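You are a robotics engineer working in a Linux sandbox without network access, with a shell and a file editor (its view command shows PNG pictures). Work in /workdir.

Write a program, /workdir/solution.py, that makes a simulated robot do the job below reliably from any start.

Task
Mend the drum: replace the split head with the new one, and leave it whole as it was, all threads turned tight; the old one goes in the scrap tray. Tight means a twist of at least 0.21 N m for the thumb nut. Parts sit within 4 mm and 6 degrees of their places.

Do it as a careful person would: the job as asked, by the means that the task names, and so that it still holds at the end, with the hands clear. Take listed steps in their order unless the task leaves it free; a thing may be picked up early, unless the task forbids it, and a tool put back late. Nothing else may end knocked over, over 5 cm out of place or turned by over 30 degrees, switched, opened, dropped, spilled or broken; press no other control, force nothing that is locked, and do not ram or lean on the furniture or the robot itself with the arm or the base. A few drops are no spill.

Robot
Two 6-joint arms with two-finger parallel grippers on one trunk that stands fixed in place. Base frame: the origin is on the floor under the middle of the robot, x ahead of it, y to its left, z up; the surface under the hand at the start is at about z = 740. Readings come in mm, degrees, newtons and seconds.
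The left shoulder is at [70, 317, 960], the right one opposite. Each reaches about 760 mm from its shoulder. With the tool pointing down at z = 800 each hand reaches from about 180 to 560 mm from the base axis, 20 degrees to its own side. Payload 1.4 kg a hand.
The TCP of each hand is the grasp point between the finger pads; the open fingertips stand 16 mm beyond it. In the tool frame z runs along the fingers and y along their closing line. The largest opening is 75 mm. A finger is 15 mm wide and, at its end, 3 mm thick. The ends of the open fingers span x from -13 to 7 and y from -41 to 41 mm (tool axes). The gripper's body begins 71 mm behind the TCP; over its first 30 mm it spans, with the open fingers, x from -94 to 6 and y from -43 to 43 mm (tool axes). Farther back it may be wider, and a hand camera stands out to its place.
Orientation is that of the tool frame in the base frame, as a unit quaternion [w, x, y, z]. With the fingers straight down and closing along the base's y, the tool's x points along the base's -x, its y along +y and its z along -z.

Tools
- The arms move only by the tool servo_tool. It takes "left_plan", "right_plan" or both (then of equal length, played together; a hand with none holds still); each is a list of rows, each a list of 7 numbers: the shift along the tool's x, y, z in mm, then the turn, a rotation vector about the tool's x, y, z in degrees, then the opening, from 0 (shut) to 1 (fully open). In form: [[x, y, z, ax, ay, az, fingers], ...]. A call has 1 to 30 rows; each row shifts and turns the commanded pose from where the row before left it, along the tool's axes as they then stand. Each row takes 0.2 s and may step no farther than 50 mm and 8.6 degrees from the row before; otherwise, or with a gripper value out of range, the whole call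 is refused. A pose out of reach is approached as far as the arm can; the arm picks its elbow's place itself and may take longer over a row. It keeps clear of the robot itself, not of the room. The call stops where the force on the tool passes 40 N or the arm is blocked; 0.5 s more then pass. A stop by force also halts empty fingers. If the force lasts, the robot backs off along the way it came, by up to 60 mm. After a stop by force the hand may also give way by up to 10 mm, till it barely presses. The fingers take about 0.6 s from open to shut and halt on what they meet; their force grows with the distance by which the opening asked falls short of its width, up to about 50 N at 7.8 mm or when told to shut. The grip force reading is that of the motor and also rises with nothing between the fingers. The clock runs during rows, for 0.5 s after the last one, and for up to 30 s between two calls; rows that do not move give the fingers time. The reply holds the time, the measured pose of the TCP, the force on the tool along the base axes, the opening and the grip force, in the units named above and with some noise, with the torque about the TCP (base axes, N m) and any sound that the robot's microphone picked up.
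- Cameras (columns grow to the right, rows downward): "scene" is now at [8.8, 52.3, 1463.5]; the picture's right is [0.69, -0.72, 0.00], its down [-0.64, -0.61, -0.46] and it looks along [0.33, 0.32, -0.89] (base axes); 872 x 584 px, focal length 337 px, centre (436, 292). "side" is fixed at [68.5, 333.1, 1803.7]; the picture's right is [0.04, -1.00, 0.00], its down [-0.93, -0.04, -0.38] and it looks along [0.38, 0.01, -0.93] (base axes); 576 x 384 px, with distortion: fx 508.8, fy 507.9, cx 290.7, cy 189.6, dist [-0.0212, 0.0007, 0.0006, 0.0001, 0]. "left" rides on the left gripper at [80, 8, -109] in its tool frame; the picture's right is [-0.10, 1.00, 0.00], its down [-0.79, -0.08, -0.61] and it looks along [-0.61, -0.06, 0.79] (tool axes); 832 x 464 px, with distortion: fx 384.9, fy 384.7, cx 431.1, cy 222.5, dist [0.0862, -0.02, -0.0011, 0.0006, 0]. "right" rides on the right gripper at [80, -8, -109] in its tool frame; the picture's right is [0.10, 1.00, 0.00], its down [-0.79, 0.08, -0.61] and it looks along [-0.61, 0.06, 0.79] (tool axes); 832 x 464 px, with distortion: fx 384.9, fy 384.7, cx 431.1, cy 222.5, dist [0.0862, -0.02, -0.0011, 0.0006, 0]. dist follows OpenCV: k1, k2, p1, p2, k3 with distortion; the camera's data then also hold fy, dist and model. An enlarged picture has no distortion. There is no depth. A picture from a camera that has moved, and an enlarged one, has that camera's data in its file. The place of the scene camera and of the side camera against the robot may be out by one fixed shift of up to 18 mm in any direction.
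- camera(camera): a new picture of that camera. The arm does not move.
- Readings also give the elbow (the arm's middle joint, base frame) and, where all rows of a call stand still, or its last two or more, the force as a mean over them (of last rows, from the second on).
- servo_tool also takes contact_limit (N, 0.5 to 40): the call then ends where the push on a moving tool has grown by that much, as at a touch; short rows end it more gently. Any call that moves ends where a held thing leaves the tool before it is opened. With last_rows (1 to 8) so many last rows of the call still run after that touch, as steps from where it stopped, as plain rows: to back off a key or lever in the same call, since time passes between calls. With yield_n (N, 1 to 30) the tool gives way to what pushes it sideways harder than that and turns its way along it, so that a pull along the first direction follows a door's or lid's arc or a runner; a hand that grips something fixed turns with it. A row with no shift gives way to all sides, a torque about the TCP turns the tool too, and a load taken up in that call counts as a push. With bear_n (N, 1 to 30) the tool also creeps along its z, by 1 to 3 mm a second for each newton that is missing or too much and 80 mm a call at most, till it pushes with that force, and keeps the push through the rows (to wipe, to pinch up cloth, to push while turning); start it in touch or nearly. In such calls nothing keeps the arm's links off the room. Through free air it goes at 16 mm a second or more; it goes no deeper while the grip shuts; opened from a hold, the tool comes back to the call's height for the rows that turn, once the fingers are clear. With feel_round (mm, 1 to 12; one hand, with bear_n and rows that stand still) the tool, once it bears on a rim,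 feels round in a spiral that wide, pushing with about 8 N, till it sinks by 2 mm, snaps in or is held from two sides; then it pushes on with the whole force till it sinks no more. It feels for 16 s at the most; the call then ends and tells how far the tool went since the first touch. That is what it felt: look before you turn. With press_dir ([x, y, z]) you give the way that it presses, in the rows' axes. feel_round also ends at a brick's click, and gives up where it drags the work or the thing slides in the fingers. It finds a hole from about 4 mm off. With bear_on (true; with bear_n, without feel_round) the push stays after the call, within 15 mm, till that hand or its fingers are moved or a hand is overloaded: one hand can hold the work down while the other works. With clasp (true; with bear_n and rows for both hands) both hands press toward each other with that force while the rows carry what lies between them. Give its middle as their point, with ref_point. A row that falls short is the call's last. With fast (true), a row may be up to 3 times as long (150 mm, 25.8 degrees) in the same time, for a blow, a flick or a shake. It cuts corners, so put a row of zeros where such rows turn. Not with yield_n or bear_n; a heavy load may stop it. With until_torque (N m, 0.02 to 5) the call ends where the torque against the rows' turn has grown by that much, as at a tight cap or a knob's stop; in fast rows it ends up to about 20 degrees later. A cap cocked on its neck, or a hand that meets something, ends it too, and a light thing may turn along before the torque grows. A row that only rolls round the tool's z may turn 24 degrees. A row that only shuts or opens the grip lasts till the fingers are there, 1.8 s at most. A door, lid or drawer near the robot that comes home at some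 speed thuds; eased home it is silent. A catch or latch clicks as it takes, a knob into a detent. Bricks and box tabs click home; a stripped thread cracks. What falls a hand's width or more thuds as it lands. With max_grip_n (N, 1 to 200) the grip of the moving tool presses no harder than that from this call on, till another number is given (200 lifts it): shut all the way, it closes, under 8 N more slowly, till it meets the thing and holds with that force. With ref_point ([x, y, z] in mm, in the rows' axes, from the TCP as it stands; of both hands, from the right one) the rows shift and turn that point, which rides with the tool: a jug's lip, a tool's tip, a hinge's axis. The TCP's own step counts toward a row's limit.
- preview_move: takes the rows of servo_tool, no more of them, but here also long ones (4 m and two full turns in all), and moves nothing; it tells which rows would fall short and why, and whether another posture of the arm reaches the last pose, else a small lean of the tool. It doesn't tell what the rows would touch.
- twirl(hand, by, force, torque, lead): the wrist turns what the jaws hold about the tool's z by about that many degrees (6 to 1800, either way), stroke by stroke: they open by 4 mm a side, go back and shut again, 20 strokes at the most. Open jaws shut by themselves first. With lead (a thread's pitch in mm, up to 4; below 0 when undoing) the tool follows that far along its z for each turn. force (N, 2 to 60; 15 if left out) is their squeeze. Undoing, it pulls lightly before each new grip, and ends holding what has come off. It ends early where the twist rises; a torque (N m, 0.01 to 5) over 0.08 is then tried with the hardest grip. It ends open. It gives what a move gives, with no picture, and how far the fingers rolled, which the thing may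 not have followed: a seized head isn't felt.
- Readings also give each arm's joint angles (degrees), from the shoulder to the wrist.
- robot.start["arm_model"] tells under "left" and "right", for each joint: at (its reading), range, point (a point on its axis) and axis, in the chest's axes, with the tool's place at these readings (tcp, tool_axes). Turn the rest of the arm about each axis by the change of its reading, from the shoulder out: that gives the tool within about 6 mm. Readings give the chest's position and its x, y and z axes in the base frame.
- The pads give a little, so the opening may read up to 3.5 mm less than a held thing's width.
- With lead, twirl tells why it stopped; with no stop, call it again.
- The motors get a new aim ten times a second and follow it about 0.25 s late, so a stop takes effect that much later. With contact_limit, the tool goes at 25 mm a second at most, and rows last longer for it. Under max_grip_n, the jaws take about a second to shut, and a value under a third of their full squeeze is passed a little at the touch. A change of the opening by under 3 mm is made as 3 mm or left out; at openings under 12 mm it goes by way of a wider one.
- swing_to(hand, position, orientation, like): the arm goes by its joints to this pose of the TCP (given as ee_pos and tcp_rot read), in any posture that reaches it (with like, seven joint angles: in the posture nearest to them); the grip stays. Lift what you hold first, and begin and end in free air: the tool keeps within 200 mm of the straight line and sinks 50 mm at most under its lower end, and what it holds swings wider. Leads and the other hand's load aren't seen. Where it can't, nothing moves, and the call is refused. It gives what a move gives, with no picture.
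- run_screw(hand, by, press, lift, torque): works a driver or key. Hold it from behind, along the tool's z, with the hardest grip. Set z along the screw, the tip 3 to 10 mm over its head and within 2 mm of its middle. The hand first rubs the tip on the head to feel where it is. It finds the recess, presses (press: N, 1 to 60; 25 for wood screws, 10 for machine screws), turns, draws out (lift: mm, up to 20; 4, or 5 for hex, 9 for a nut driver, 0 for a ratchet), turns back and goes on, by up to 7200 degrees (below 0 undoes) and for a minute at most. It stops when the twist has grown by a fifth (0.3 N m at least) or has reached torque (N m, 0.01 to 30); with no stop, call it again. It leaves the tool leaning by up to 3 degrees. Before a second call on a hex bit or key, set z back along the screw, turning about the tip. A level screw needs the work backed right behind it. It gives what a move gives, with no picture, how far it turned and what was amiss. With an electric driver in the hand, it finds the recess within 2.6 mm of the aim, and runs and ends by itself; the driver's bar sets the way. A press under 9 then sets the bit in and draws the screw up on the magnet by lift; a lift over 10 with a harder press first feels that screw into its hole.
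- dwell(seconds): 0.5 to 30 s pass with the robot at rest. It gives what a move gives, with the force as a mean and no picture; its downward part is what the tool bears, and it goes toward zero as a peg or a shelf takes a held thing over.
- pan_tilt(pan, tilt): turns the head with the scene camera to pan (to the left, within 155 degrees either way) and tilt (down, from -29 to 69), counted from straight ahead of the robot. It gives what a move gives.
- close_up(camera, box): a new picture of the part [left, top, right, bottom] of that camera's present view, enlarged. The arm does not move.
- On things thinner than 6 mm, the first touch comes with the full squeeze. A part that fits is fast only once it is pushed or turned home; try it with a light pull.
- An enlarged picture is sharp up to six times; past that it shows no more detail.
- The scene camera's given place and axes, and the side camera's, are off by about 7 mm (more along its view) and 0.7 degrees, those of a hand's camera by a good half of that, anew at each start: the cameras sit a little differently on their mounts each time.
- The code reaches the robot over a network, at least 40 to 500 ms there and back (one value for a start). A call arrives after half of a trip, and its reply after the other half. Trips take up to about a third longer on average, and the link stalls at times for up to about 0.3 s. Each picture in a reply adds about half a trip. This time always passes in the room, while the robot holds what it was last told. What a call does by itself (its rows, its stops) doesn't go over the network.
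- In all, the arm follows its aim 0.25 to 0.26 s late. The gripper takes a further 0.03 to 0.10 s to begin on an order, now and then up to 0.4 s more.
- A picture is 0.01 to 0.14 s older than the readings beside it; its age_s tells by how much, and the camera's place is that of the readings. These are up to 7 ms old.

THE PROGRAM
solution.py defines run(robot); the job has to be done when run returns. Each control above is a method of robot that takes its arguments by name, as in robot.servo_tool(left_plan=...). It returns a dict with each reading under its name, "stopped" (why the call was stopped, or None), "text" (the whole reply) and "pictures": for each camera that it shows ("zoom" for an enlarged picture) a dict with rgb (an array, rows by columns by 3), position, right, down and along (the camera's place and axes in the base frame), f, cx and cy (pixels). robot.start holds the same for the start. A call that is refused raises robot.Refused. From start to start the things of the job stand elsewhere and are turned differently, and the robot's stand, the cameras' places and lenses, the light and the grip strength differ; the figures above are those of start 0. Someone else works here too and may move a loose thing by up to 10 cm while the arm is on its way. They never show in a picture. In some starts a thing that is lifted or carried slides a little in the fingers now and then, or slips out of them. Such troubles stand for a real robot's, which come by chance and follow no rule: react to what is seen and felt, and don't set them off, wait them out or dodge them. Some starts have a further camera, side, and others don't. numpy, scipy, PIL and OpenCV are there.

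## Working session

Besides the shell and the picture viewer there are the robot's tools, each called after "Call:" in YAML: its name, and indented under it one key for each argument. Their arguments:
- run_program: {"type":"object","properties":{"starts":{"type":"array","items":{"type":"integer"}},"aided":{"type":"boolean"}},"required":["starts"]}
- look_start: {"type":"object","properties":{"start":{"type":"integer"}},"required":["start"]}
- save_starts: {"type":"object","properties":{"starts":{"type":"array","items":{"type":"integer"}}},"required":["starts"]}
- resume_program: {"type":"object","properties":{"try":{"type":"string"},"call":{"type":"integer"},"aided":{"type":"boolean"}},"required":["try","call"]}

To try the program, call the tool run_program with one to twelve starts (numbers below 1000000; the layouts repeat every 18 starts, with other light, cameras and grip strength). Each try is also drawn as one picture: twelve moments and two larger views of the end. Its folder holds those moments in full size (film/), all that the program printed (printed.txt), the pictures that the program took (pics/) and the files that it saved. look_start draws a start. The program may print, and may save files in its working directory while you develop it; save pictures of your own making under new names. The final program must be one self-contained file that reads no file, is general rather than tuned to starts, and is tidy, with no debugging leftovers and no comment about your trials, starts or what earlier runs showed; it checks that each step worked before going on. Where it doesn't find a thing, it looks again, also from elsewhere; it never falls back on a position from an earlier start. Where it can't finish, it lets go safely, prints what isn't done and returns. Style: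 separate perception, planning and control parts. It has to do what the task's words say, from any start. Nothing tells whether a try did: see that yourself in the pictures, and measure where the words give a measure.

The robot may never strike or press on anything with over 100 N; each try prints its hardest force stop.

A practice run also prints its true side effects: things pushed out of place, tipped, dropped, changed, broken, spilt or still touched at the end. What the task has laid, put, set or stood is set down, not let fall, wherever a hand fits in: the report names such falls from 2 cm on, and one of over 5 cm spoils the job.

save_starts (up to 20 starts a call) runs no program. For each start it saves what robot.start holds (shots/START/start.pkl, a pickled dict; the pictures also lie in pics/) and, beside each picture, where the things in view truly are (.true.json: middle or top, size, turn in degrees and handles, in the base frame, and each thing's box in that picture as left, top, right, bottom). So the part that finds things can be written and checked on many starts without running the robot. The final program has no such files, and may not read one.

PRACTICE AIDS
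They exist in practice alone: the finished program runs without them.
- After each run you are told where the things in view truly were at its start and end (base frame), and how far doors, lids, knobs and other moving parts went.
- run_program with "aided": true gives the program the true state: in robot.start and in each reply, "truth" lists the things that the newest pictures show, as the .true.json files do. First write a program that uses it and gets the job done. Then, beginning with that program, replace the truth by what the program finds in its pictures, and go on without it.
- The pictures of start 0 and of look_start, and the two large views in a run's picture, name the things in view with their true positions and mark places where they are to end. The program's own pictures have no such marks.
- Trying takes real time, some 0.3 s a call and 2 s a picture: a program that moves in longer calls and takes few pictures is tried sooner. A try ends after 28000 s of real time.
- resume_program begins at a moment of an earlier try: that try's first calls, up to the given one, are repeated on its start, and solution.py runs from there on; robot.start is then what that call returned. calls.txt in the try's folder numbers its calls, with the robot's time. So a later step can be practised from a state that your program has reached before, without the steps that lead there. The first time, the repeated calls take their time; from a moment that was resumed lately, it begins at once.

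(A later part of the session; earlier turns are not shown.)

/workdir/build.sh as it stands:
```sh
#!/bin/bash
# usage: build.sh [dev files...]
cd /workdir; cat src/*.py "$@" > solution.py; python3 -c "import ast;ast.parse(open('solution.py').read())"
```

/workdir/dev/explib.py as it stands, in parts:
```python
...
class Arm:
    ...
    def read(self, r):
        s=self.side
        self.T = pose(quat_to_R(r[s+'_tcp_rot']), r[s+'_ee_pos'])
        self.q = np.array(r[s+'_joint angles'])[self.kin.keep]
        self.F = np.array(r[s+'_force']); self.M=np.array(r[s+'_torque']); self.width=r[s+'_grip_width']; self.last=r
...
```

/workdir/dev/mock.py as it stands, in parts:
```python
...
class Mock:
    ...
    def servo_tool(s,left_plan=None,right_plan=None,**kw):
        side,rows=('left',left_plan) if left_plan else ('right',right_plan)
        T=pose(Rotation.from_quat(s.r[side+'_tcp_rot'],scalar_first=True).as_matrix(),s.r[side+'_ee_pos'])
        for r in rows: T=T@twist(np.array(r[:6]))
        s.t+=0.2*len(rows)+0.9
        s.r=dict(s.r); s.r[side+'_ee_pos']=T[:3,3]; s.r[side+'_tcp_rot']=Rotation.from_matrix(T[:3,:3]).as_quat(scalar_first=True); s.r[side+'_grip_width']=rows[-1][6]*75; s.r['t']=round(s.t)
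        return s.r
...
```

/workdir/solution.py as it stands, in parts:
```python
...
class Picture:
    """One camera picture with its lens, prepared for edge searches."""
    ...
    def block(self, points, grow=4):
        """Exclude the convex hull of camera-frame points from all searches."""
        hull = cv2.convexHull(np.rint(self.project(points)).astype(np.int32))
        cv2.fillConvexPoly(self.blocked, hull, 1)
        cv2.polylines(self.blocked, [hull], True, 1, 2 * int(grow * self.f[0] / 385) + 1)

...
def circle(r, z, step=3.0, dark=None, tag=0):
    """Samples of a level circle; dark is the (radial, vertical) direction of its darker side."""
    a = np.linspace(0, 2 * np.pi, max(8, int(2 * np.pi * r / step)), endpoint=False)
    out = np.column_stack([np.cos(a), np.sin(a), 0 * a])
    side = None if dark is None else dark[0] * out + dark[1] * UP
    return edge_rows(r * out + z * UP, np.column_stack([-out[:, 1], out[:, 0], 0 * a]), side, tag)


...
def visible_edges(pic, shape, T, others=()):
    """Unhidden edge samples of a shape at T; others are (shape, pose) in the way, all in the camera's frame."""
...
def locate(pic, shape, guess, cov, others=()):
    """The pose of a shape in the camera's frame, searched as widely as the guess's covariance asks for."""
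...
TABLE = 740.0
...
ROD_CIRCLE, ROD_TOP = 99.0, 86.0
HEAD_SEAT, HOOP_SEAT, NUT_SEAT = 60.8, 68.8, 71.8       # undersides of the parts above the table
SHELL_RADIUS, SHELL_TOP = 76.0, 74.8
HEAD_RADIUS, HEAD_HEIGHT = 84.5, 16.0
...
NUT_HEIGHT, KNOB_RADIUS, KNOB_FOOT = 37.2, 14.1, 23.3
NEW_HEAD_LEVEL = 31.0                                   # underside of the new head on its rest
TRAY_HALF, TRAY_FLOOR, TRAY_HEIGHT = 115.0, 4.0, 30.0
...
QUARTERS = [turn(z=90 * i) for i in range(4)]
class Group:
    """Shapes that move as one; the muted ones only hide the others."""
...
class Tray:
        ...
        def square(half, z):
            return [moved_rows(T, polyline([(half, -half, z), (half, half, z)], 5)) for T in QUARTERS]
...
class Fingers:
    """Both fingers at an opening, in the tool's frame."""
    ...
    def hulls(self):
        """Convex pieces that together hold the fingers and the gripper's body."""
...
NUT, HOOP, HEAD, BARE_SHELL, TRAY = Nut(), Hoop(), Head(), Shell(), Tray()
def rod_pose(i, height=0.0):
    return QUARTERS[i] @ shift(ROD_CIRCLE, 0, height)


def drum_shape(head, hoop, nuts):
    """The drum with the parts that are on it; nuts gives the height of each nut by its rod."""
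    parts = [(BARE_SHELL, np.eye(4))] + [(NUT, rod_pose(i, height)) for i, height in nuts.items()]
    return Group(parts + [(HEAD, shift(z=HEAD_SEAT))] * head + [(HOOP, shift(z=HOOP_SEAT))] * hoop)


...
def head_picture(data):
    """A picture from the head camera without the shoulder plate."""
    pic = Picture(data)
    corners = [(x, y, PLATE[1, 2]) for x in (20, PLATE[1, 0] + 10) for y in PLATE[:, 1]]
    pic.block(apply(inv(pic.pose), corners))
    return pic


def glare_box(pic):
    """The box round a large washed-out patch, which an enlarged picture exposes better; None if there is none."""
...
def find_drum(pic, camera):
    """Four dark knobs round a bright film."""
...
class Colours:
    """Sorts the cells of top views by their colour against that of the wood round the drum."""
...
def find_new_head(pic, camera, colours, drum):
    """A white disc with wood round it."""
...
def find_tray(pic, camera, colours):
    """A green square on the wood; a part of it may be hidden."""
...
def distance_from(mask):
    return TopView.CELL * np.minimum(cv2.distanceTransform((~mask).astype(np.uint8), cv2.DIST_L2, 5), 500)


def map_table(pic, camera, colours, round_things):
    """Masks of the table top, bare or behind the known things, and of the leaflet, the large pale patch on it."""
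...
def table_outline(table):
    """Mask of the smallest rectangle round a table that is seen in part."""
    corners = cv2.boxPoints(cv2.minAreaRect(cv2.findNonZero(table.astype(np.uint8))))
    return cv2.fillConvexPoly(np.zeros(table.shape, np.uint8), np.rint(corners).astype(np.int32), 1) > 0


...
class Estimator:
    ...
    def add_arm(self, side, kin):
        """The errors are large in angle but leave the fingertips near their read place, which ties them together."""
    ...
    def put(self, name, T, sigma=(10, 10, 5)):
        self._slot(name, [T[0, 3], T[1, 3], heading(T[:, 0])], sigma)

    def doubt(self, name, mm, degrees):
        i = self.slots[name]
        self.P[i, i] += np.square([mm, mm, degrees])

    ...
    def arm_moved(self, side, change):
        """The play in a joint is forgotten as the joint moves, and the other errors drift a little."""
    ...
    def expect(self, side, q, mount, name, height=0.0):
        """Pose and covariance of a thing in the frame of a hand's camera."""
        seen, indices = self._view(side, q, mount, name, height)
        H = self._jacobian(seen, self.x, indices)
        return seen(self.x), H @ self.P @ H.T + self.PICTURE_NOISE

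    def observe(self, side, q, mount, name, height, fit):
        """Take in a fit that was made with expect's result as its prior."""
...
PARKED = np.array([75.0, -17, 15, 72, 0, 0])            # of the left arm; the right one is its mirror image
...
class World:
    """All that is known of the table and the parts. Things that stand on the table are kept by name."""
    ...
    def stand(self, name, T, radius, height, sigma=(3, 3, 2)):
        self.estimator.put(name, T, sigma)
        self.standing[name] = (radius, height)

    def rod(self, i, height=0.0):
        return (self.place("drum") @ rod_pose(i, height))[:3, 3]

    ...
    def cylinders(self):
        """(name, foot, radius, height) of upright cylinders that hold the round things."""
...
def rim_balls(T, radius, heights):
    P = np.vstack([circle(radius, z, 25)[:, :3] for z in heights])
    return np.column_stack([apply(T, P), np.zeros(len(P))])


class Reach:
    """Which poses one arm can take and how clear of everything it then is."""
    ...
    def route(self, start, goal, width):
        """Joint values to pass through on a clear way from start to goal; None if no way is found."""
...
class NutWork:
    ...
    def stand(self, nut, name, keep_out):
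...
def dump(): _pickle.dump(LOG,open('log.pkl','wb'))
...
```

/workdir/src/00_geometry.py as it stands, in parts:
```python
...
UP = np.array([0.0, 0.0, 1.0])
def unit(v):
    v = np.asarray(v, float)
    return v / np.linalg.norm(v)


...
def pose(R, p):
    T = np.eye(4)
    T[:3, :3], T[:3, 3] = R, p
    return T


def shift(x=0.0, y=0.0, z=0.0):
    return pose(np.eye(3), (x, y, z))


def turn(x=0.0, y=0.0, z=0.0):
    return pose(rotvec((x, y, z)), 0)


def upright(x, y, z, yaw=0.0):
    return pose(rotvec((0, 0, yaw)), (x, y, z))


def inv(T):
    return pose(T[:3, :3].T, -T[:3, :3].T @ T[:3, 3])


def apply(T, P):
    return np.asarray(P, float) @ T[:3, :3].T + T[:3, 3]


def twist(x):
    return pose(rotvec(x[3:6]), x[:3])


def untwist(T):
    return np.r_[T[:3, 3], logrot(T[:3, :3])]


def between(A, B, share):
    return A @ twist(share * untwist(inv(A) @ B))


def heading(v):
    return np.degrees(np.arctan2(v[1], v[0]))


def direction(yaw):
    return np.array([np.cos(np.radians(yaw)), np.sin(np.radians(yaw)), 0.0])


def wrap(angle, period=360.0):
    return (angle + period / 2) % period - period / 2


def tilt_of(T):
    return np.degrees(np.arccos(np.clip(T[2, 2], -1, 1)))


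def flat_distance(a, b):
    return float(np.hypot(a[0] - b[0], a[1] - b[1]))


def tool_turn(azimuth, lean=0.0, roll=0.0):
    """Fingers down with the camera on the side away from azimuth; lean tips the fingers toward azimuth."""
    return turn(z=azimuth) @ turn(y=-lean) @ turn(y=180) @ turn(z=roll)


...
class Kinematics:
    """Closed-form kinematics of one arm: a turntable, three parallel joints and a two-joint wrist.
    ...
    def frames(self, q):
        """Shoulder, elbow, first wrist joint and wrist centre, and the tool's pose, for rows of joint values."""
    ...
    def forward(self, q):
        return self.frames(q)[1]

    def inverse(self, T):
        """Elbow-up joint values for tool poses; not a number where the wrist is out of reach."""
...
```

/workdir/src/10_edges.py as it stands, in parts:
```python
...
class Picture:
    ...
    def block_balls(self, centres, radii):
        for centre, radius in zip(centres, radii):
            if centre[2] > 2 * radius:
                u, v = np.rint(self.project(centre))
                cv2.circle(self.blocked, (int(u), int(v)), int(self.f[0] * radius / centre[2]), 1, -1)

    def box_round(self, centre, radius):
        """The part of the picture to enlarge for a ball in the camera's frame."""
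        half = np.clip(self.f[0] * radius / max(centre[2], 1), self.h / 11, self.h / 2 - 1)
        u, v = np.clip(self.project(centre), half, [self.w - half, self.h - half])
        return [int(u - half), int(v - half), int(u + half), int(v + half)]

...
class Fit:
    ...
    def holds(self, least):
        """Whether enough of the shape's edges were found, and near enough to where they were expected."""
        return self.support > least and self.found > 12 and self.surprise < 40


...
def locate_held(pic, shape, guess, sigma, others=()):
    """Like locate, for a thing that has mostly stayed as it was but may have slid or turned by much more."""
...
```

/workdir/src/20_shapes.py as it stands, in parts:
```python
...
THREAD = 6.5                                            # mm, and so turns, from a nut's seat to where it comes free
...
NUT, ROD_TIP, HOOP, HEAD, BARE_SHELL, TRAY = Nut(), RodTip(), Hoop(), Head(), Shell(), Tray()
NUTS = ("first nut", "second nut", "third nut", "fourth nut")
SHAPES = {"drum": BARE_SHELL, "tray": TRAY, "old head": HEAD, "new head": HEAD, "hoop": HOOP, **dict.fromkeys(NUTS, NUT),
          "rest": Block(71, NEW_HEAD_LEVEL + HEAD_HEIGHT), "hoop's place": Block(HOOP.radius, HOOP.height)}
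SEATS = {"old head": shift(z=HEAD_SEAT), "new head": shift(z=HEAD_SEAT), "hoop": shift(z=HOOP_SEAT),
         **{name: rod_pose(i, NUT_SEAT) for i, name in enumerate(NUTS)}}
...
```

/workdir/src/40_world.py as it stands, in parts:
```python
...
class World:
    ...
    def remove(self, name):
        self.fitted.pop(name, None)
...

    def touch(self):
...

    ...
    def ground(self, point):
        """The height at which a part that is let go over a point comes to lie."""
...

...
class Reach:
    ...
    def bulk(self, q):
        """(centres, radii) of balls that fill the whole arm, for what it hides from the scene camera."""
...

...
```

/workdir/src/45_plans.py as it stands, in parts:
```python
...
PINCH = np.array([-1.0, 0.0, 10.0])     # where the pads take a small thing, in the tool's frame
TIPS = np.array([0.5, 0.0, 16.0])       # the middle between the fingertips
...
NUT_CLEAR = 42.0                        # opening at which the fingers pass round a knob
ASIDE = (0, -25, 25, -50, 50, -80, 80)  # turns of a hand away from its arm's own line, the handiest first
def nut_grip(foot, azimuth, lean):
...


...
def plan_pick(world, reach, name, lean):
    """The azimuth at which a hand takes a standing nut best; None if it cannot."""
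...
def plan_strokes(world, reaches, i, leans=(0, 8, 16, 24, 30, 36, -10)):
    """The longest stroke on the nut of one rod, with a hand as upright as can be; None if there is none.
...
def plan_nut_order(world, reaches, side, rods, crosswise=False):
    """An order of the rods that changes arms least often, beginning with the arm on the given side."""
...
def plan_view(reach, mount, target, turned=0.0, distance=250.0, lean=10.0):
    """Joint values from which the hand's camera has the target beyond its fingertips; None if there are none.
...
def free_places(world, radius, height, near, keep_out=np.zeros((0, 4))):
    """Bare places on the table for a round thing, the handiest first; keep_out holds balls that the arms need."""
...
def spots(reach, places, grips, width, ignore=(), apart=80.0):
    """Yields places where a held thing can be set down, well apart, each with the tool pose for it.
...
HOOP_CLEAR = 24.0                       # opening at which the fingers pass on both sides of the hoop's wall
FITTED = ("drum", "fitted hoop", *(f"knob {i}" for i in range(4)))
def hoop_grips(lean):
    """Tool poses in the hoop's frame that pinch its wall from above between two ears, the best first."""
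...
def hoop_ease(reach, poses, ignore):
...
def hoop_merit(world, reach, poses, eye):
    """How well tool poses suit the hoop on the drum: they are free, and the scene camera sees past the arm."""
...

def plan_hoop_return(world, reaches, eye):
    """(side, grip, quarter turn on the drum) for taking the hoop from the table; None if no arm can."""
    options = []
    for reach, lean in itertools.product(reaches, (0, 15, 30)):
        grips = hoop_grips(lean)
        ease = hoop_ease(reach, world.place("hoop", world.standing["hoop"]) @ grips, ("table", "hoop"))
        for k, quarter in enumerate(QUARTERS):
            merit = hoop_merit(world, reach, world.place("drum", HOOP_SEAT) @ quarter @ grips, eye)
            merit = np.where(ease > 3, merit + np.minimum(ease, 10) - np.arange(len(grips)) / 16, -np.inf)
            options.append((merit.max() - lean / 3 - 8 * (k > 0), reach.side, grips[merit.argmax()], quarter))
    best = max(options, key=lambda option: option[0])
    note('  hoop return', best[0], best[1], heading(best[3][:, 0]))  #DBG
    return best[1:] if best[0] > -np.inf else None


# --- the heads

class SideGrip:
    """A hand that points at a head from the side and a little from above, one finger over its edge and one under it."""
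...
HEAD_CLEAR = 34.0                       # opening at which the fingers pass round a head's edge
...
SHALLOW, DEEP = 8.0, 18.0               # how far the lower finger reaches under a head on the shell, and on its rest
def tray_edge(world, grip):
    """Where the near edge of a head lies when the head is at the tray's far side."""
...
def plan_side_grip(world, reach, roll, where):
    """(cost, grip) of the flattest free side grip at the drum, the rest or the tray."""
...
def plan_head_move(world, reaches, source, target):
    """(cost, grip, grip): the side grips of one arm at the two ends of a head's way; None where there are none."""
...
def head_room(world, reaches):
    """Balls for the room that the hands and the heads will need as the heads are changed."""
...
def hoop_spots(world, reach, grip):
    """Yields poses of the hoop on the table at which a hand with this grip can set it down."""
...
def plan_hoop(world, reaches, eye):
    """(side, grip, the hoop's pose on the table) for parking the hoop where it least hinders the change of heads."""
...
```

```bash
cd /workdir && cat > src/50_arm.py <<'E'


# ======================================================================================
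# Control: the arms and the head
# ======================================================================================

class Unfinished(Exception):
    """The job cannot go on; the text says why."""


class Mishap(Exception):
    """A step did not go as planned; the robot looks again before it repeats the step."""


class SceneCamera:
    """The camera on the robot's head."""

    name = "scene"
    NOISE = np.array([0.3, 0.3, 0.6, 0.1, 0.1, 0.08])

    def __init__(self, robot):
        self.robot, self.lens = robot, Picture(robot.start["pictures"]["scene"])
        self.first = self.angles = np.array(robot.start["head pan, tilt"], float)
        self.given = self.lens.pose

    def turn_to(self, pan, tilt):
        self.robot.pan_tilt(pan=float(pan), tilt=float(tilt))
        self.angles = np.array([pan, tilt])
        self.given = turn(z=pan - self.first[0]) @ self.lens.pose @ turn(x=self.first[1] - tilt)

    def face(self, point):
        tilt = min(np.degrees(np.arctan2(self.given[2, 3] - point[2], np.hypot(*point[:2]) - 50)), 68)
        if np.hypot(*((self.angles - (heading(point), tilt)) * (np.cos(np.radians(tilt)), 1))) > 10:
            self.turn_to(heading(point), tilt)

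    def picture(self, box=None):
        if box is None:
            pic = head_picture(self.robot.camera(camera=self.name)["pictures"][self.name])
        else:
            pic = head_picture(self.robot.close_up(camera=self.name, box=box)["pictures"]["zoom"])
        self.given = pic.pose
        return pic


class Arm:
    """Moves a hand to true poses: it undoes the estimated errors and leads each joint by its friction."""

    FRICTION = np.array([0.25, 0.6, 0.7, 0.4, 0.35, 0.35])
    FULL_WIDTH = 75.0
    NOISE = np.array([0.12, 0.12, 0.12, 0.05, 0.05, 0.05])

    def __init__(self, robot, name, world):
        self.robot, self.name, self.estimator = robot, name, world.estimator
        self.kin = Kinematics(robot.start, name)
        self.estimator.add_arm(name, self.kin)
        self.reach = Reach(world, name, self.kin)
        self.q = None
        self._read(robot.start)
        self.command, self.aim, self.way = self.q.copy(), self.q.copy(), np.zeros(6)
        self.friction, self.sag = self.FRICTION.copy(), np.zeros(6)
        self.opening = self.width
        self.lens = Picture(robot.start["pictures"][name])
        self.given_mounts = [inv(self.kin.forward(self.q)) @ self.lens.pose]
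        self.mount = self.given_mounts[0]
        self.load = self.load_pose = None               # name of the held part, and its pose in the tool's frame

    def _read(self, reply):
        prefix = self.name + "_"
        R = Rotation.from_quat(np.roll(reply[prefix + "tcp_rot"], -1)).as_matrix()
        q = self.kin.inverse(pose(R, reply[prefix + "ee_pos"]))
        if self.q is not None:
            self.estimator.arm_moved(self.name, q - self.q)
        self.q, self.width = q, reply[prefix + "grip_width"]
        self.torque = np.array(reply[prefix + "torque"])
        self.reply, self.force = reply, np.array(reply[prefix + "force"])  #DBG

    @property
    def tool(self):
        return self.estimator.tool(self.name, self.q)

    @property
    def camera(self):
        return self.tool @ self.mount

    def joints(self, T):
        return self.estimator.joints(self.name, T)

    def miss(self, T):
        """Where the hand is, seen from a pose that it was sent to."""
        return (inv(T) @ self.tool)[:3, 3]

    def hold(self, name, T):
        self.load, self.load_pose, self.reach.load = name, T, rim_balls(SHAPES[name], T)

    def unload(self):
        self.load, self.load_pose, self.reach.load = None, None, np.zeros((0, 4))

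    def picture(self, box=None, masked=True):
        """A picture from the hand's camera; the joint values are brought up to that moment."""
        if box is None:
            pic = Picture(self.robot.camera(camera=self.name)["pictures"][self.name])
        else:
            pic = Picture(self.robot.close_up(camera=self.name, box=box)["pictures"]["zoom"])
        first = self.given_mounts[0]
        self.given_mounts.append(inv(self.kin.forward(self.q)) @ pic.pose)
        given = first @ twist(np.median([untwist(inv(first) @ T) for T in self.given_mounts[-40:]], axis=0))
        self.q = self.kin.inverse(pic.pose @ inv(given))
        if masked:
            for hull in Fingers(self.width).hulls():
                pic.block(apply(inv(self.mount), hull))
        return pic

    def _send(self, commands, opening, **options):
        """Play commanded joint values as rows; returns whether a torque that was asked for ended them."""
        if np.isnan(commands).any():
            raise Mishap(f"a pose is beyond the {self.name} arm's reach")
        most = 3.0 if options.get("fast") else 1.0
        rows, ends, at = [], [], self.kin.forward(self.command)
        for goal in self.kin.forward(np.array(commands)):
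            step = untwist(inv(at) @ goal)
            count = int(max(np.linalg.norm(step[:3]) / 49, np.linalg.norm(step[3:]) / 8.55) / most) + 1
            for k in range(count, 0, -1):
                step = np.round(untwist(inv(at) @ goal) / k, 8)
                at = at @ twist(step)
                rows.append([*step.tolist(), float(np.clip(opening / self.FULL_WIDTH, 0, 1))])
                ends.append(at)
        for i in range(0, len(rows), 30):
            try:
                reply = self.robot.servo_tool(**{self.name + "_plan": rows[i:i + 30]}, **options)
            except self.robot.Refused as refusal:
                raise Mishap(f"a move was refused: {refusal}") from refusal
            self._read(reply)
            self.command, self.opening = self.kin.inverse(ends[i:i + 30][-1]), opening
            stopped = reply["stopped"] or ("out of reach" if "out of reach" in reply["text"] else None)
            if stopped:
                self.command, self.aim, self.way = self.q.copy(), self.q.copy(), np.zeros(6)
                if "torque grew" in stopped:
                    return True
                raise Mishap(stopped)
        return False

    def play(self, path, opening=None, free=False, **options):
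        """Follow read joint values, each joint led by its friction in the way that it is going; a new opening is
        set first. A move through free air also tells how large that friction is."""
        if np.isnan(path).any():
            raise Mishap(f"a pose is beyond the {self.name} arm's reach")
        opening = self.opening if opening is None else opening
        commands = [self.command] * (opening != self.opening)
        trailing, run = self.q.copy() if free else self.aim.copy(), np.zeros(6)
        for q in path:
            way = np.where(np.abs(q - trailing) > 0.03, np.sign(q - trailing), self.way)
            run = np.where(way == self.way, run, 0) + 0.7 * np.abs(q - trailing)
            trailing += 0.7 * (q - trailing)
            self.way, self.aim = way, q
            commands.append(q + self.sag + way * self.friction)
        twisted = self._send(commands, opening, **options)
        if free:
            short = np.clip(self.aim - self.q, -0.6, 0.6) * (run > 0.8)
            self.sag = self.sag + 0.15 * short
            self.friction = np.clip(self.friction + 0.15 * short * self.way, 0.3 * self.FRICTION, 3 * self.FRICTION)
        return twisted

    def line(self, T, step=25.0, angle=6.0):
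        """Read joint values along the straight way to a true pose."""
        start = self.estimator.tool(self.name, self.aim)
        move = untwist(inv(start) @ T)
        count = int(max(np.linalg.norm(move[:3]) / step, np.linalg.norm(move[3:]) / angle)) + 1
        return list(self.joints(np.array([between(start, T, (k + 1) / count) for k in range(count)])))

    def glide(self, T, step=25.0, **options):
        """Go straight to a true pose, by steps of so many mm."""
        path = self.line(T, step)
        self.play(path + path[-1:], **options)

    def wind(self, T, drop, radius, turns):
        """Go down from a true pose on a narrow helix, so that a hole finds its pin."""
        shares = np.linspace(0, 1, 8 * turns + 1)[1:]
        poses = [shift(*(radius * min(3 * s, 1) * direction(360 * turns * s) - drop * s * UP)) @ T for s in shares]
        self.play(list(self.joints(np.array(poses + [shift(z=-drop) @ T] * 2))))

    def travel(self, goal, opening=None, step=35.0, angle=7.5, rest=2):
        """Go by the joints, on a clear way, to read joint values; each leg starts and ends gently."""
        opening = self.opening if opening is None else opening
        stops = None if np.isnan(goal).any() else self.reach.route(self.aim, goal, max(self.width, opening))
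        if stops is None:
            raise Mishap(f"the {self.name} arm finds no clear way")
        path = [self.aim]
        for stop in stops:
            poses = self.kin.forward(np.linspace(path[-1], stop, 9))
            moves = np.array([untwist(inv(a) @ b) for a, b in zip(poses[:-1], poses[1:])])
            count = int(8 * max(np.linalg.norm(moves[:, :3], axis=1).max() / step,
                                np.linalg.norm(moves[:, 3:], axis=1).max() / angle)) + 2
            path += list(path[-1] + np.outer(gentle_shares(count), stop - path[-1]))
        self.play(path[1:] + [goal] * rest, opening, free=True)

    def relax(self):
        """Stop pressing on anything: aim at where the hand is."""
        self.aim, self.way = self.q.copy(), np.zeros(6)
        self._send([self.q + self.sag], self.opening)

    def lower(self, T, most=12.0):
        """Go down to a true pose and on past it until the hand is held back; returns whether it was."""
        for beyond in np.arange(6.0, most + 7, 4.0):
            self.glide(shift(z=-beyond) @ T, step=3)
            note('   lower', beyond, 'miss', self.tool[:3, 3] - T[:3, 3], 'F', self.force)  #DBG
            if self.tool[2, 3] - T[2, 3] + beyond > 5:
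                return True
        return False

    def grip(self, opening):
        """Set the fingers' opening in mm with the arm at rest."""
        self._send([self.command], opening)
E
python3 - <<'E'
p='/workdir/src/00_geometry.py'
s=open(p).read()
s=s.replace('''def heading(v):''','''def gentle_shares(count):
    """Shares of a way for so many rows, of which the first and the last are half as long."""
    speed = np.minimum(np.minimum(np.arange(count), np.arange(count)[::-1]) + 1, 2.0)
    return np.cumsum(speed) / speed.sum()


def heading(v):''')
open(p,'w').write(s)
E
cat > src/60_eyes.py <<'E'


# ======================================================================================
# Perception in action: the cameras keep the world up to date
# ======================================================================================

class Eyes:
    """Takes pictures with the scene camera or a hand's camera, the viewer, and measures things in them."""

    DOUBTS = ((0.4, 0.2, 0.2), (6, 5, 0.27), (40, 15, 0.3))     # a thing's move in mm and degrees; support needed
    LOOSE = np.array([1.5, 1.5, 0.3, 0.2, 0.2, 0.7])            # play of the head and the hoop on the shell
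    SLIP = {NUT: ((3, 0.5, 2, 0.7, 4, 0.1), PINCH), HOOP: ((3, 0.5, 2, 2, 3, 1.5), PINCH),
            HEAD: ((3, 1.5, 3, 4, 0.1, 2), TIPS)}               # how a held part may shift, and about which point

    def __init__(self, world, scene, arms):
        self.world, self.estimator, self.scene, self.arms = world, world.estimator, scene, arms

    def view(self, viewer, centre=None, radius=0.0):
        """A picture without the robot's own parts, enlarged round a ball if one is given."""
        box = None
        if centre is not None:
            if viewer is self.scene:
                viewer.face(centre)
            box = viewer.lens.box_round(apply(inv(self.estimator.camera(viewer)), centre), radius)
        pic = viewer.picture(box)
        for arm in self.arms if viewer is self.scene else ():
            centres, radii = arm.reach.bulk(arm.q)
            pic.block_balls(apply(inv(self.estimator.camera(viewer)), centres), radii)
        return pic

    def view_of(self, viewer, name, margin=25.0):
        shape = SHAPES[name]
        if viewer is not self.scene and (shape is not NUT or margin > 50):
            return self.view(viewer)
        centre = self.world.place(name, self.world.standing.get(name, 0) + shape.height / 2)[:3, 3]
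        return self.view(viewer, centre, shape.radius + margin)

    def _in_the_way(self, viewer, name):
        """(shape, pose in the camera's frame) of what may hide a thing."""
        back, world = inv(self.estimator.camera(viewer)), self.world
        others = [(SHAPES[arm.load], back @ arm.tool @ arm.load_pose) for arm in self.arms if arm.load not in (None, name)]
        return others + [(drum_shape(world.fitted), back @ world.place("drum"))] * (name != "drum")

    def _hide_other_knobs(self, viewer, pic, name):
        back = inv(self.estimator.camera(viewer))
        knobs = [foot + (height - 7) * UP for other, foot, radius, height in self.world.cylinders()
                 if radius == KNOB_RADIUS and other != name]
        pic.block_balls(apply(back, np.reshape(knobs, (-1, 3))), np.full(len(knobs), KNOB_RADIUS + 4))

    def _measure(self, viewer, pic, name, shape, noise, doubts):
        """Fit a thing, allowing for ever larger moves until it is found well, and take the result in."""
        estimator, level = self.estimator, self.world.standing.get(name, 0.0)
        others, before = self._in_the_way(viewer, name), estimator.P
        best, after = None, before
        for mm, degrees, least in doubts:
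            estimator.P = before.copy()
            estimator.doubt(name, mm, degrees)
            fit = locate(pic, shape, *estimator.expect(viewer, name, level, noise), others)
            seen(self, viewer, name, pic, shape, fit, others, mm, level, noise)  #DBG
            if fit.holds(least) and (best is None or fit.merit > 1.15 * best.merit):
                best, after = fit, estimator.P
            if best and best.support > 0.36:
                break
        estimator.P = after
        if best:
            estimator.observe(viewer, name, level, noise, best)
        return best is not None

    def look(self, viewer, name, pic=None, doubts=DOUBTS):
        """Measure where a thing stands; returns whether it was seen."""
        pic, world = pic or self.view_of(viewer, name), self.world
        if name != "drum":
            if SHAPES[name] is NUT:
                self._hide_other_knobs(viewer, pic, name)
            return self._measure(viewer, pic, name, SHAPES[name], viewer.NOISE, doubts)
        before = inv(world.place("home")) @ world.place("drum")
        if not self._measure(viewer, pic, name, drum_shape(world.fitted), viewer.NOISE + self.LOOSE, doubts):
            return False
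        self._measure(viewer, pic, name, drum_shape(world.fitted, muted=(HEAD, HOOP)), viewer.NOISE, ((0, 0, 0.3),))
        if not world.touched and flat_distance((world.place("home") @ before)[:3, 3], world.place("drum")[:3, 3]) > 20:
            self.estimator.mark("home", "drum")
        world.touched = False
        return True

    def confirm(self, arm, name):
        """Measure a thing that the hand has come to; it must still be about where it was."""
        level = self.world.standing.get(name, 0.0)
        before = inv(arm.tool) @ self.world.place(name, level)
        if not self.look(arm, name):
            raise Mishap(f"the {name} is not seen where it was")
        if flat_distance((arm.tool @ before)[:3, 3], self.world.place(name)[:3, 3]) > 20:
            raise Mishap(f"the {name} has moved")

    def check_load(self, arm, pic=None):
        """Measure how the held part sits between the fingers; it must still be there."""
        shape, (sigma, pivot) = SHAPES[arm.load], self.SLIP[SHAPES[arm.load]]
        if arm.width < arm.opening + 1:
            raise Mishap(f"the {arm.load} is not between the fingers")
        if pic is None:
            pic = self.view(arm, apply(arm.tool @ arm.load_pose, 20 * UP), 35) if shape is NUT else self.view(arm)
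        centred = Group([(shape, shift(*-pivot) @ arm.load_pose)])
        fit = locate_held(pic, centred, inv(arm.mount) @ shift(*pivot), sigma)
        held(self, arm, pic, centred, fit, pivot)  #DBG
        if fit.holds(0.33):
            arm.hold(arm.load, arm.mount @ fit.T @ shift(*-pivot) @ arm.load_pose)

    def sight(self, arm):
        """Measure the held part against the drum in one picture from the scene camera; returns whether it could."""
        pic = self.view(self.scene, self.world.place("drum", 75)[:3, 3], 135)
        self.look(self.scene, "drum", pic, self.DOUBTS[:2])
        camera = self.estimator.camera(self.scene)
        guess, others = inv(camera) @ arm.tool @ arm.load_pose, self._in_the_way(self.scene, arm.load)
        fit = locate_held(pic, SHAPES[arm.load], guess, (4, 4, 2, 2, 2, 2), others)
        sighted(self, arm, pic, guess, fit, others)  #DBG
        if fit.holds(0.3):
            arm.hold(arm.load, inv(arm.tool) @ camera @ fit.T)
        return fit.holds(0.3)

    def rod_tip(self, arm, i):
        """Where the tip of a rod is, from a picture that also shows the nut which the hand holds over it."""
        tip = self.world.rod(i, ROD_TOP)
        pic = self.view(arm, tip + 28 * UP, 42)
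        self.check_load(arm, pic)
        guess, others = inv(arm.camera) @ shift(*tip), [(NUT, inv(arm.mount) @ arm.load_pose)]
        fit = locate(pic, ROD_TIP, guess, np.diag(np.square([2, 2, 0.3, 1.5, 1.5, 0.1])), others)
        note('   tip', Logged.count, 'sup %.2f n %d' % (fit.support, fit.count), (arm.camera @ fit.T)[:3, 3] - tip)  #DBG
        overlay('t', pic, ROD_TIP, fit.T, others)  #DBG
        return (arm.camera @ fit.T)[:3, 3] if fit.holds(0.5) else tip

    def fitted_pose(self, viewer, name):
        """The pose in the drum's frame of a part that should sit on the drum; None if it is not seen there."""
        world = self.world
        pic = self.view_of(viewer, "drum")
        self.look(viewer, "drum", pic)
        drum = inv(self.estimator.camera(viewer)) @ world.place("drum")
        others = [(drum_shape({other: T for other, T in world.fitted.items() if other != name}), drum)]
        fit = locate_held(pic, SHAPES[name], drum @ world.fitted.get(name, SEATS[name]), (5, 5, 4, 3, 3, 1.5), others)
        note(' fitted', name, Logged.count, 'sup %.2f n %d' % (fit.support, fit.count), untwist(inv(drum @ SEATS[name]) @ fit.T))  #DBG
        overlay('f', pic, SHAPES[name], fit.T, others)  #DBG
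        return inv(drum) @ fit.T if fit.holds(0.3) else None
E
cat > src/65_crew.py <<'E'


# ======================================================================================
# Control: both arms together
# ======================================================================================

class Crew:
    """Both arms and the cameras. One arm works at a time while the other is parked at its side."""

    def __init__(self, robot):
        self.robot, self.world = robot, World()
        self.arms = {side: Arm(robot, side, self.world) for side in ("left", "right")}
        self.scene = SceneCamera(robot)
        self.eyes = Eyes(self.world, self.scene, list(self.arms.values()))
        self.arm, self.calibrated = None, set()

    @property
    def load(self):
        return self.arm and self.arm.load

    @property
    def reaches(self):
        """Of the arms that may take the next step: only the working one as long as it holds something."""
        return [self.arm.reach] if self.load else [arm.reach for arm in self.arms.values()]

    @property
    def eye(self):
        """Where the scene camera is when it faces the drum."""
        return apply(turn(z=heading(self.world.place("drum")[:3, 3]) - self.scene.first[0]), self.scene.lens.pose[:3, 3])

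    def park(self, arm):
        goal = PARKED * [1 if arm.name == "left" else -1, 1, 1, 1, 1, 1]
        if np.abs(arm.aim - goal).max() > 3:
            if "drum" not in self.world.estimator.slots:
                arm.travel(np.r_[arm.aim[0], goal[1:]], rest=0)
            arm.travel(goal, rest=0)
        points = np.array([arm.kin.base, *arm.kin.frames(arm.q)[0], arm.tool[:3, 3]])
        balls = np.vstack([np.linspace(a, b, 4) for a, b in zip(points[1:3], points[2:4])] + [points[[0, 4, 5]]])
        for other in self.arms.values():
            if other is not arm:
                other.reach.other_arm = np.column_stack([balls, np.full(len(balls), 65)])

    def take_arm(self, side):
        """Make one arm the working one."""
        self.park(self.arms["right" if side == "left" else "left"])
        self.arm = self.arms[side]
        if side not in self.calibrated:
            self.calibrate(self.arm)
        return self.arm

    def overview(self, pan, tilt):
        """A picture of the table from above; pan counts from the way in which the head first looked."""
        self.scene.turn_to(self.scene.first[0] + pan, tilt)
        pic = self.scene.picture()
        box = glare_box(pic)
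        return self.scene.picture(box) if box else pic

    def overviews(self):
        """Pictures of the table from one place after another, with the arms out of the way."""
        for arm in self.arms.values():
            self.park(arm)
        yield self.overview(0, 60)
        if "side" in self.robot.start["pictures"]:
            yield head_picture(self.robot.camera(camera="side")["pictures"]["side"])
        for pan, tilt in ((25, 52), (-25, 52), (55, 45), (-55, 45)):
            yield self.overview(pan, tilt)

    def survey(self):
        """Find the drum, the new head, the tray, the leaflet and the table's top."""
        world = self.world
        for pic in self.overviews():
            drum = find_drum(pic, pic.pose)
            if drum is None:
                continue
            colours = Colours(pic, pic.pose, drum)
            head, tray = find_new_head(pic, pic.pose, colours, drum), find_tray(pic, pic.pose, colours)
            if head is not None and tray is not None:
                break
        else:
            raise Mishap("the drum, the new head and the tray are not all seen")
        round_things = [(drum, 118, 105), (head, 100, 47)]
        table, leaflet = map_table(pic, pic.pose, colours, round_things)
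        bounds = table_outline(table)
        for pan in (35, -35):
            pic = self.overview(pan, 58)
            table |= bounds & map_table(pic, pic.pose, Colours(pic, pic.pose, drum), round_things)[0]
        world.table, world.leaflet, world.surveyed = distance_from(~table), distance_from(leaflet), drum[:3, 3]
        world.estimator.put("drum", drum, (20, 20, 2))
        world.estimator.put("tray", tray, (20, 20, 2))
        world.stand("new head", head, NEW_HEAD_LEVEL, (20, 20, 2))
        for mark in ("survey", "home"):
            world.estimator.mark(mark, "drum")
        for name in ("new head", "tray", "drum"):
            self.eyes.look(self.scene, name)

    def calibrate(self, arm):
        """Learn where the camera sits against the fingers, and the arm's errors from views round the drum."""
        views, fingers_seen = 0, False
        for turned, lean, distance in ((0, 10, 320), (50, 20, 260), (90, 0, 260), (0, 40, 250), (-50, 20, 260), (-90, 0, 260)):
            q = plan_view(arm.reach, arm.mount, self.world.place("drum", 80)[:3, 3], turned, distance, lean)
            if q is None:
                continue
            arm.travel(q, Arm.FULL_WIDTH)
            if not fingers_seen:
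                fit = locate(arm.picture(masked=False), Fingers(arm.width), inv(arm.given_mounts[0]),
                             np.diag(np.square([4, 4, 4, 0.3, 0.3, 0.3])))
                note('fingers', fit.support, untwist(inv(arm.given_mounts[0]) @ inv(fit.T)))  #DBG
                fingers_seen = fit.holds(0.5)
                arm.mount = inv(fit.T) if fingers_seen else arm.mount
            views += fingers_seen and self.eyes.look(arm, "drum")
        if views < 3:
            raise Mishap(f"the {arm.name} hand's camera does not find the drum")
        self.calibrated.add(arm.name)
        note('errors', self.world.estimator.x[self.world.estimator.slots[arm.name]][:18], 'drum', self.world.place("drum")[:2, 3])  #DBG

    def find(self, name):
        """Look for a thing with the scene camera, near its last place and then widely, and then with a hand's camera
        from several sides; returns whether it was seen."""
        eyes, arm = self.eyes, self.arm
        if any(eyes.look(self.scene, name, eyes.view_of(self.scene, name, margin)) for margin in (25, 130)):
            return True
        for turned in (0, 60, -60) if arm and not arm.load else ():
            q = plan_view(arm.reach, arm.mount, self.world.place(name, 30)[:3, 3], turned, 320)
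            if q is not None:
                arm.travel(q, Arm.FULL_WIDTH)
                if eyes.look(arm, name, eyes.view(arm)):
                    return True
        return False

    def fitted_pose(self, name):
        """The pose in the drum's frame of a part on the drum, seen with the hands clear; None if it is not there."""
        self.park(self.arm)
        T = self.eyes.fitted_pose(self.scene, name)
        q = plan_view(self.arm.reach, self.arm.mount, self.world.place("drum", 80)[:3, 3], 0, 300, 30)
        if T is None and q is not None:
            self.arm.travel(q, Arm.FULL_WIDTH)
            T = self.eyes.fitted_pose(self.arm, name)
        return T

    def find_dropped(self, name, T):
        """Find a part that was last held at a pose: back on the drum, or lying below that place."""
        world = self.world
        if flat_distance(T[:3, 3], (world.place("drum") @ SEATS[name])[:3, 3]) < 40 and self.fitted_pose(name) is not None:
            world.fitted[name] = shift(z=THREAD * (name in NUTS)) @ SEATS[name]
            return
        world.stand(name, T, world.ground(T[:3, 3]), (8, 8, 5))
        if not self.find(name):
            world.remove(name)
            raise Unfinished(f"the {name} left the fingers and was not found where it can be taken again")

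    def recover(self):
        """Back away from whatever went wrong and look at everything again."""
        arm, world, dropped = self.arm, self.world, None
        if arm is None:
            return
        world.touch()
        arm.relax()
        if arm.load and arm.width < arm.opening + 1:
            dropped = arm.load, arm.tool @ arm.load_pose
            arm.unload()
        if arm.load:
            arm.glide(shift(z=np.clip(TABLE + 170 - arm.tool[2, 3], 10, 40)) @ arm.tool, step=5)
        elif arm.tool[2, 3] < TABLE + 200:
            arm.glide(arm.tool @ shift(z=-30), step=6, opening=min(arm.width + 16, Arm.FULL_WIDTH))
        try:
            if not arm.load:
                self.park(arm)
            for name in ("drum", "tray", *world.standing):
                if not isinstance(SHAPES[name], Block):
                    self.find(name)
        finally:
            if dropped:
                self.find_dropped(*dropped)

    def put_aside(self):
        """Set whatever the working hand holds down on a free part of the table."""
        arm, shape = self.arm, SHAPES[self.load]
        rim = apply(arm.tool @ arm.load_pose, shape.rim)
        low = np.r_[rim[:, :2].mean(0), rim[:, 2].min()]

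        def grips(place):
            return [upright(*place, yaw) @ shift(*-low) @ arm.tool for yaw in range(0, 360, 20)]
        for _, T in itertools.islice(spots(arm.reach, free_places(self.world, shape.radius, 50, low), grips, 50), 1):
            arm.travel(arm.joints(shift(z=25) @ T))
            arm.lower(T)
            arm.relax()
            self.world.stand(arm.load, arm.tool @ arm.load_pose)
            arm.unload()
            arm.glide(arm.tool @ shift(z=-40), step=6, opening=arm.width + 20)
E
cat > src/70_nuts.py <<'E'


# ======================================================================================
# The job: thumb nuts
# ======================================================================================

class NutWork:
    """Turns the thumb nut of one rod in strokes about its own axis, and carries it to the table and back."""

    FIRM = 24.0         # opening asked of fingers that hold the knob
    HOVER = 13.0        # rise of the hand at which the fingers pass over the knob
    SNUG = 0.25         # N m at which a nut is taken to have met its seat

    def __init__(self, crew, i):
        self.world, self.eyes, self.i, self.name = crew.world, crew.eyes, i, NUTS[i]
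        leans = {}
        if crew.load:
            leans["leans"] = [np.degrees(np.arctan2(-crew.arm.load_pose[0, 2], -crew.arm.load_pose[2, 2]))]
        self.strokes = plan_strokes(self.world, crew.reaches, i, **leans)
        if self.strokes is None:
            raise Mishap(f"the {self.name} is out of reach")
        self.arm = crew.take_arm(self.strokes.side)
        self.strokes = plan_strokes(self.world, [self.arm.reach], i, **leans) or self.strokes
        self.azimuth, self.bias = self.strokes.middle, {}
        note('NUT', i, self.strokes.side, self.strokes.lean, round(self.strokes.lo), round(self.strokes.hi), 't', self.arm.reply['t'])  #DBG

    @property
    def undone(self):
        """Turns by which the nut stands over its seat."""
        return self.world.fitted[self.name][2, 3] - NUT_SEAT

    def grip_pose(self, azimuth, rise=0.0):
        return nut_grip(self.world.rod(self.i, NUT_SEAT + self.undone + rise), azimuth, self.strokes.lean)

    def arc(self, azimuth, step, offset=np.zeros(3), rise=0.0, drift=np.zeros(3)):
        """Read joint values that carry the hand round the nut, and by a drift, and then rest."""
        shares = np.r_[gentle_shares(int(abs(azimuth - self.azimuth) / step) + 2), 1]
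        poses = [shift(*(s * drift)) @ self.grip_pose(self.azimuth + s * (azimuth - self.azimuth), rise) @ shift(*offset)
                 for s in shares]
        return list(self.arm.joints(np.array(poses)))

    def approach(self, first, last):
        """Come over the nut and look at it from both ends of a stroke that will run from first to last."""
        self.arm.travel(self.arm.joints(self.grip_pose(last, self.HOVER + 10)), NUT_CLEAR)
        self.azimuth = last
        self.eyes.confirm(self.arm, "drum")
        self.swing((first + last) / 2)
        self.regrip(first)

    def swing(self, azimuth):
        """Open, go round over the knob, and look."""
        lift = self.arm.line(self.grip_pose(self.azimuth, self.HOVER))
        self.arm.play(lift + lift[-1:] + self.arc(azimuth, 24, rise=self.HOVER), NUT_CLEAR, fast=True)
        self.azimuth = azimuth
        if not self.eyes.look(self.arm, "drum"):
            raise Mishap("the drum is not seen under the hand")

    def regrip(self, azimuth):
        """Bring the open fingers round the knob where the next stroke begins."""
        self.swing(azimuth)
        bias = self.bias.get(azimuth, np.zeros(3))
        self.arm.glide(self.grip_pose(azimuth) @ shift(*bias), step=7)
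        miss = self.arm.miss(self.grip_pose(azimuth))
        note('   regrip miss', miss, 'bias', bias)  #DBG
        if np.linalg.norm(miss) > 8:
            raise Mishap(f"the fingers did not get round the {self.name}")
        self.bias[azimuth] = np.clip(bias - 0.5 * miss, -4, 4)

    def homing(self, degrees):
        """A drift of the hand that draws a drum which has crept back toward its place."""
        astray = self.world.rod(self.i, drum="home") - self.world.rod(self.i)
        distance = np.linalg.norm(astray) + 1e-9
        return astray / distance * np.clip(0.5 * (distance - 5), 0, 9) * min(abs(degrees) / 90, 1)

    def stroke(self, azimuth, step=24.0, press=0.0, **options):
        """Close on the knob and turn it to an azimuth; returns whether a torque that was asked for ended that."""
        arm, start, asked = self.arm, self.arm.tool, azimuth - self.azimuth
        offset = np.clip(arm.miss(self.grip_pose(self.azimuth)), -3, 3) * [1, 0, 1]
        path = self.arc(azimuth, step, offset, drift=self.homing(asked) + (asked / 360 - press) * UP)
        try:
            twisted = arm.play(path, self.FIRM, fast=step > 8.5, **options)
        finally:
            turned = asked / 2 + wrap(heading(arm.tool[:, 1]) - heading(start[:, 1]) - asked / 2)
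            self.azimuth += turned
            self.world.fitted[self.name] = rod_pose(self.i, NUT_SEAT + max(self.undone + turned / 360, 0))
            self.world.touch()
        note('   stroke %.1f -> %.2f' % (turned, self.undone), twisted or '', 'homing', self.homing(asked)[:2], 'end miss', arm.miss(self.grip_pose(self.azimuth) @ shift(*offset)), 'w', arm.width, 'Mz', arm.torque[2], 'F', arm.force)  #DBG
        if arm.width < self.FIRM + 2:
            raise Mishap(f"the {self.name} is not between the fingers")
        return twisted

    def drum_yaw(self):
        """How far the drum stands turned from its place, after a fresh look."""
        if not self.eyes.look(self.eyes.scene, "drum") and not self.eyes.look(self.arm, "drum"):
            raise Mishap("the drum is not seen")
        return heading((inv(self.world.place("home")) @ self.world.place("drum"))[:, 0])

    # --- off

    def loosen(self):
        """Undo the first bit slowly, and see that the drum does not turn along."""
        before = heading((inv(self.world.place("home")) @ self.world.place("drum"))[:, 0])
        self.stroke(self.azimuth + 25, step=4)
        along = self.drum_yaw() - before
        if along > 10:
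            self.stroke(self.azimuth - along, step=4)
            raise Mishap(f"the drum turns along with the {self.name}")

    def take_off(self):
        arm, strokes = self.arm, self.strokes
        self.approach(strokes.lo, strokes.hi)
        if self.undone < 0.1:
            self.loosen()
        while self.undone < THREAD + 3:
            if self.azimuth > strokes.hi - 20:
                self.regrip(strokes.lo)
            self.stroke(strokes.hi)
            if self.undone > THREAD + 0.3 and self.lift_off():
                return
        raise Mishap(f"the {self.name} does not come off")

    def lift_off(self):
        """Draw an undone nut off its rod; returns False if it still holds."""
        arm, world, counted = self.arm, self.world, self.world.fitted[self.name]
        world.fitted[self.name] = rod_pose(self.i, NUT_SEAT + THREAD)
        self.regrip(self.strokes.middle - 15)
        self.stroke(self.strokes.middle + 15, step=8)
        start = arm.tool
        arm.glide(shift(z=11) @ start, step=3)
        note('   lift', arm.tool[:3, 3] - start[:3, 3], arm.force)  #DBG
        if arm.tool[2, 3] - start[2, 3] < 5:
            arm.glide(start, step=3)
            world.fitted[self.name] = counted
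            return False
        arm.hold(self.name, inv(start) @ world.place("drum") @ world.fitted[self.name])
        world.remove(self.name)
        arm.glide(shift(z=30) @ start, step=8, free=True)
        self.eyes.check_load(arm)
        self.eyes.look(arm, "drum")
        return True

    def carry_pose(self, foot, azimuth):
        """The tool pose that has the held nut upright with its foot at a point."""
        R = tool_turn(azimuth, self.strokes.lean)
        R = turn(*np.degrees(np.cross((R @ self.arm.load_pose)[:3, 2], UP))) @ R
        return shift(*(foot - apply(R, self.arm.load_pose[:3, 3]))) @ R

    def set_down(self, keep_out):
        """Stand the held nut on the table, outside the given balls."""
        arm, world = self.arm, self.world

        def grips(place):
            return [self.carry_pose(place, heading(place - arm.kin.base) + aside) for aside in ASIDE]
        places = free_places(world, KNOB_RADIUS + 10, NUT_HEIGHT, world.rod(self.i), keep_out)
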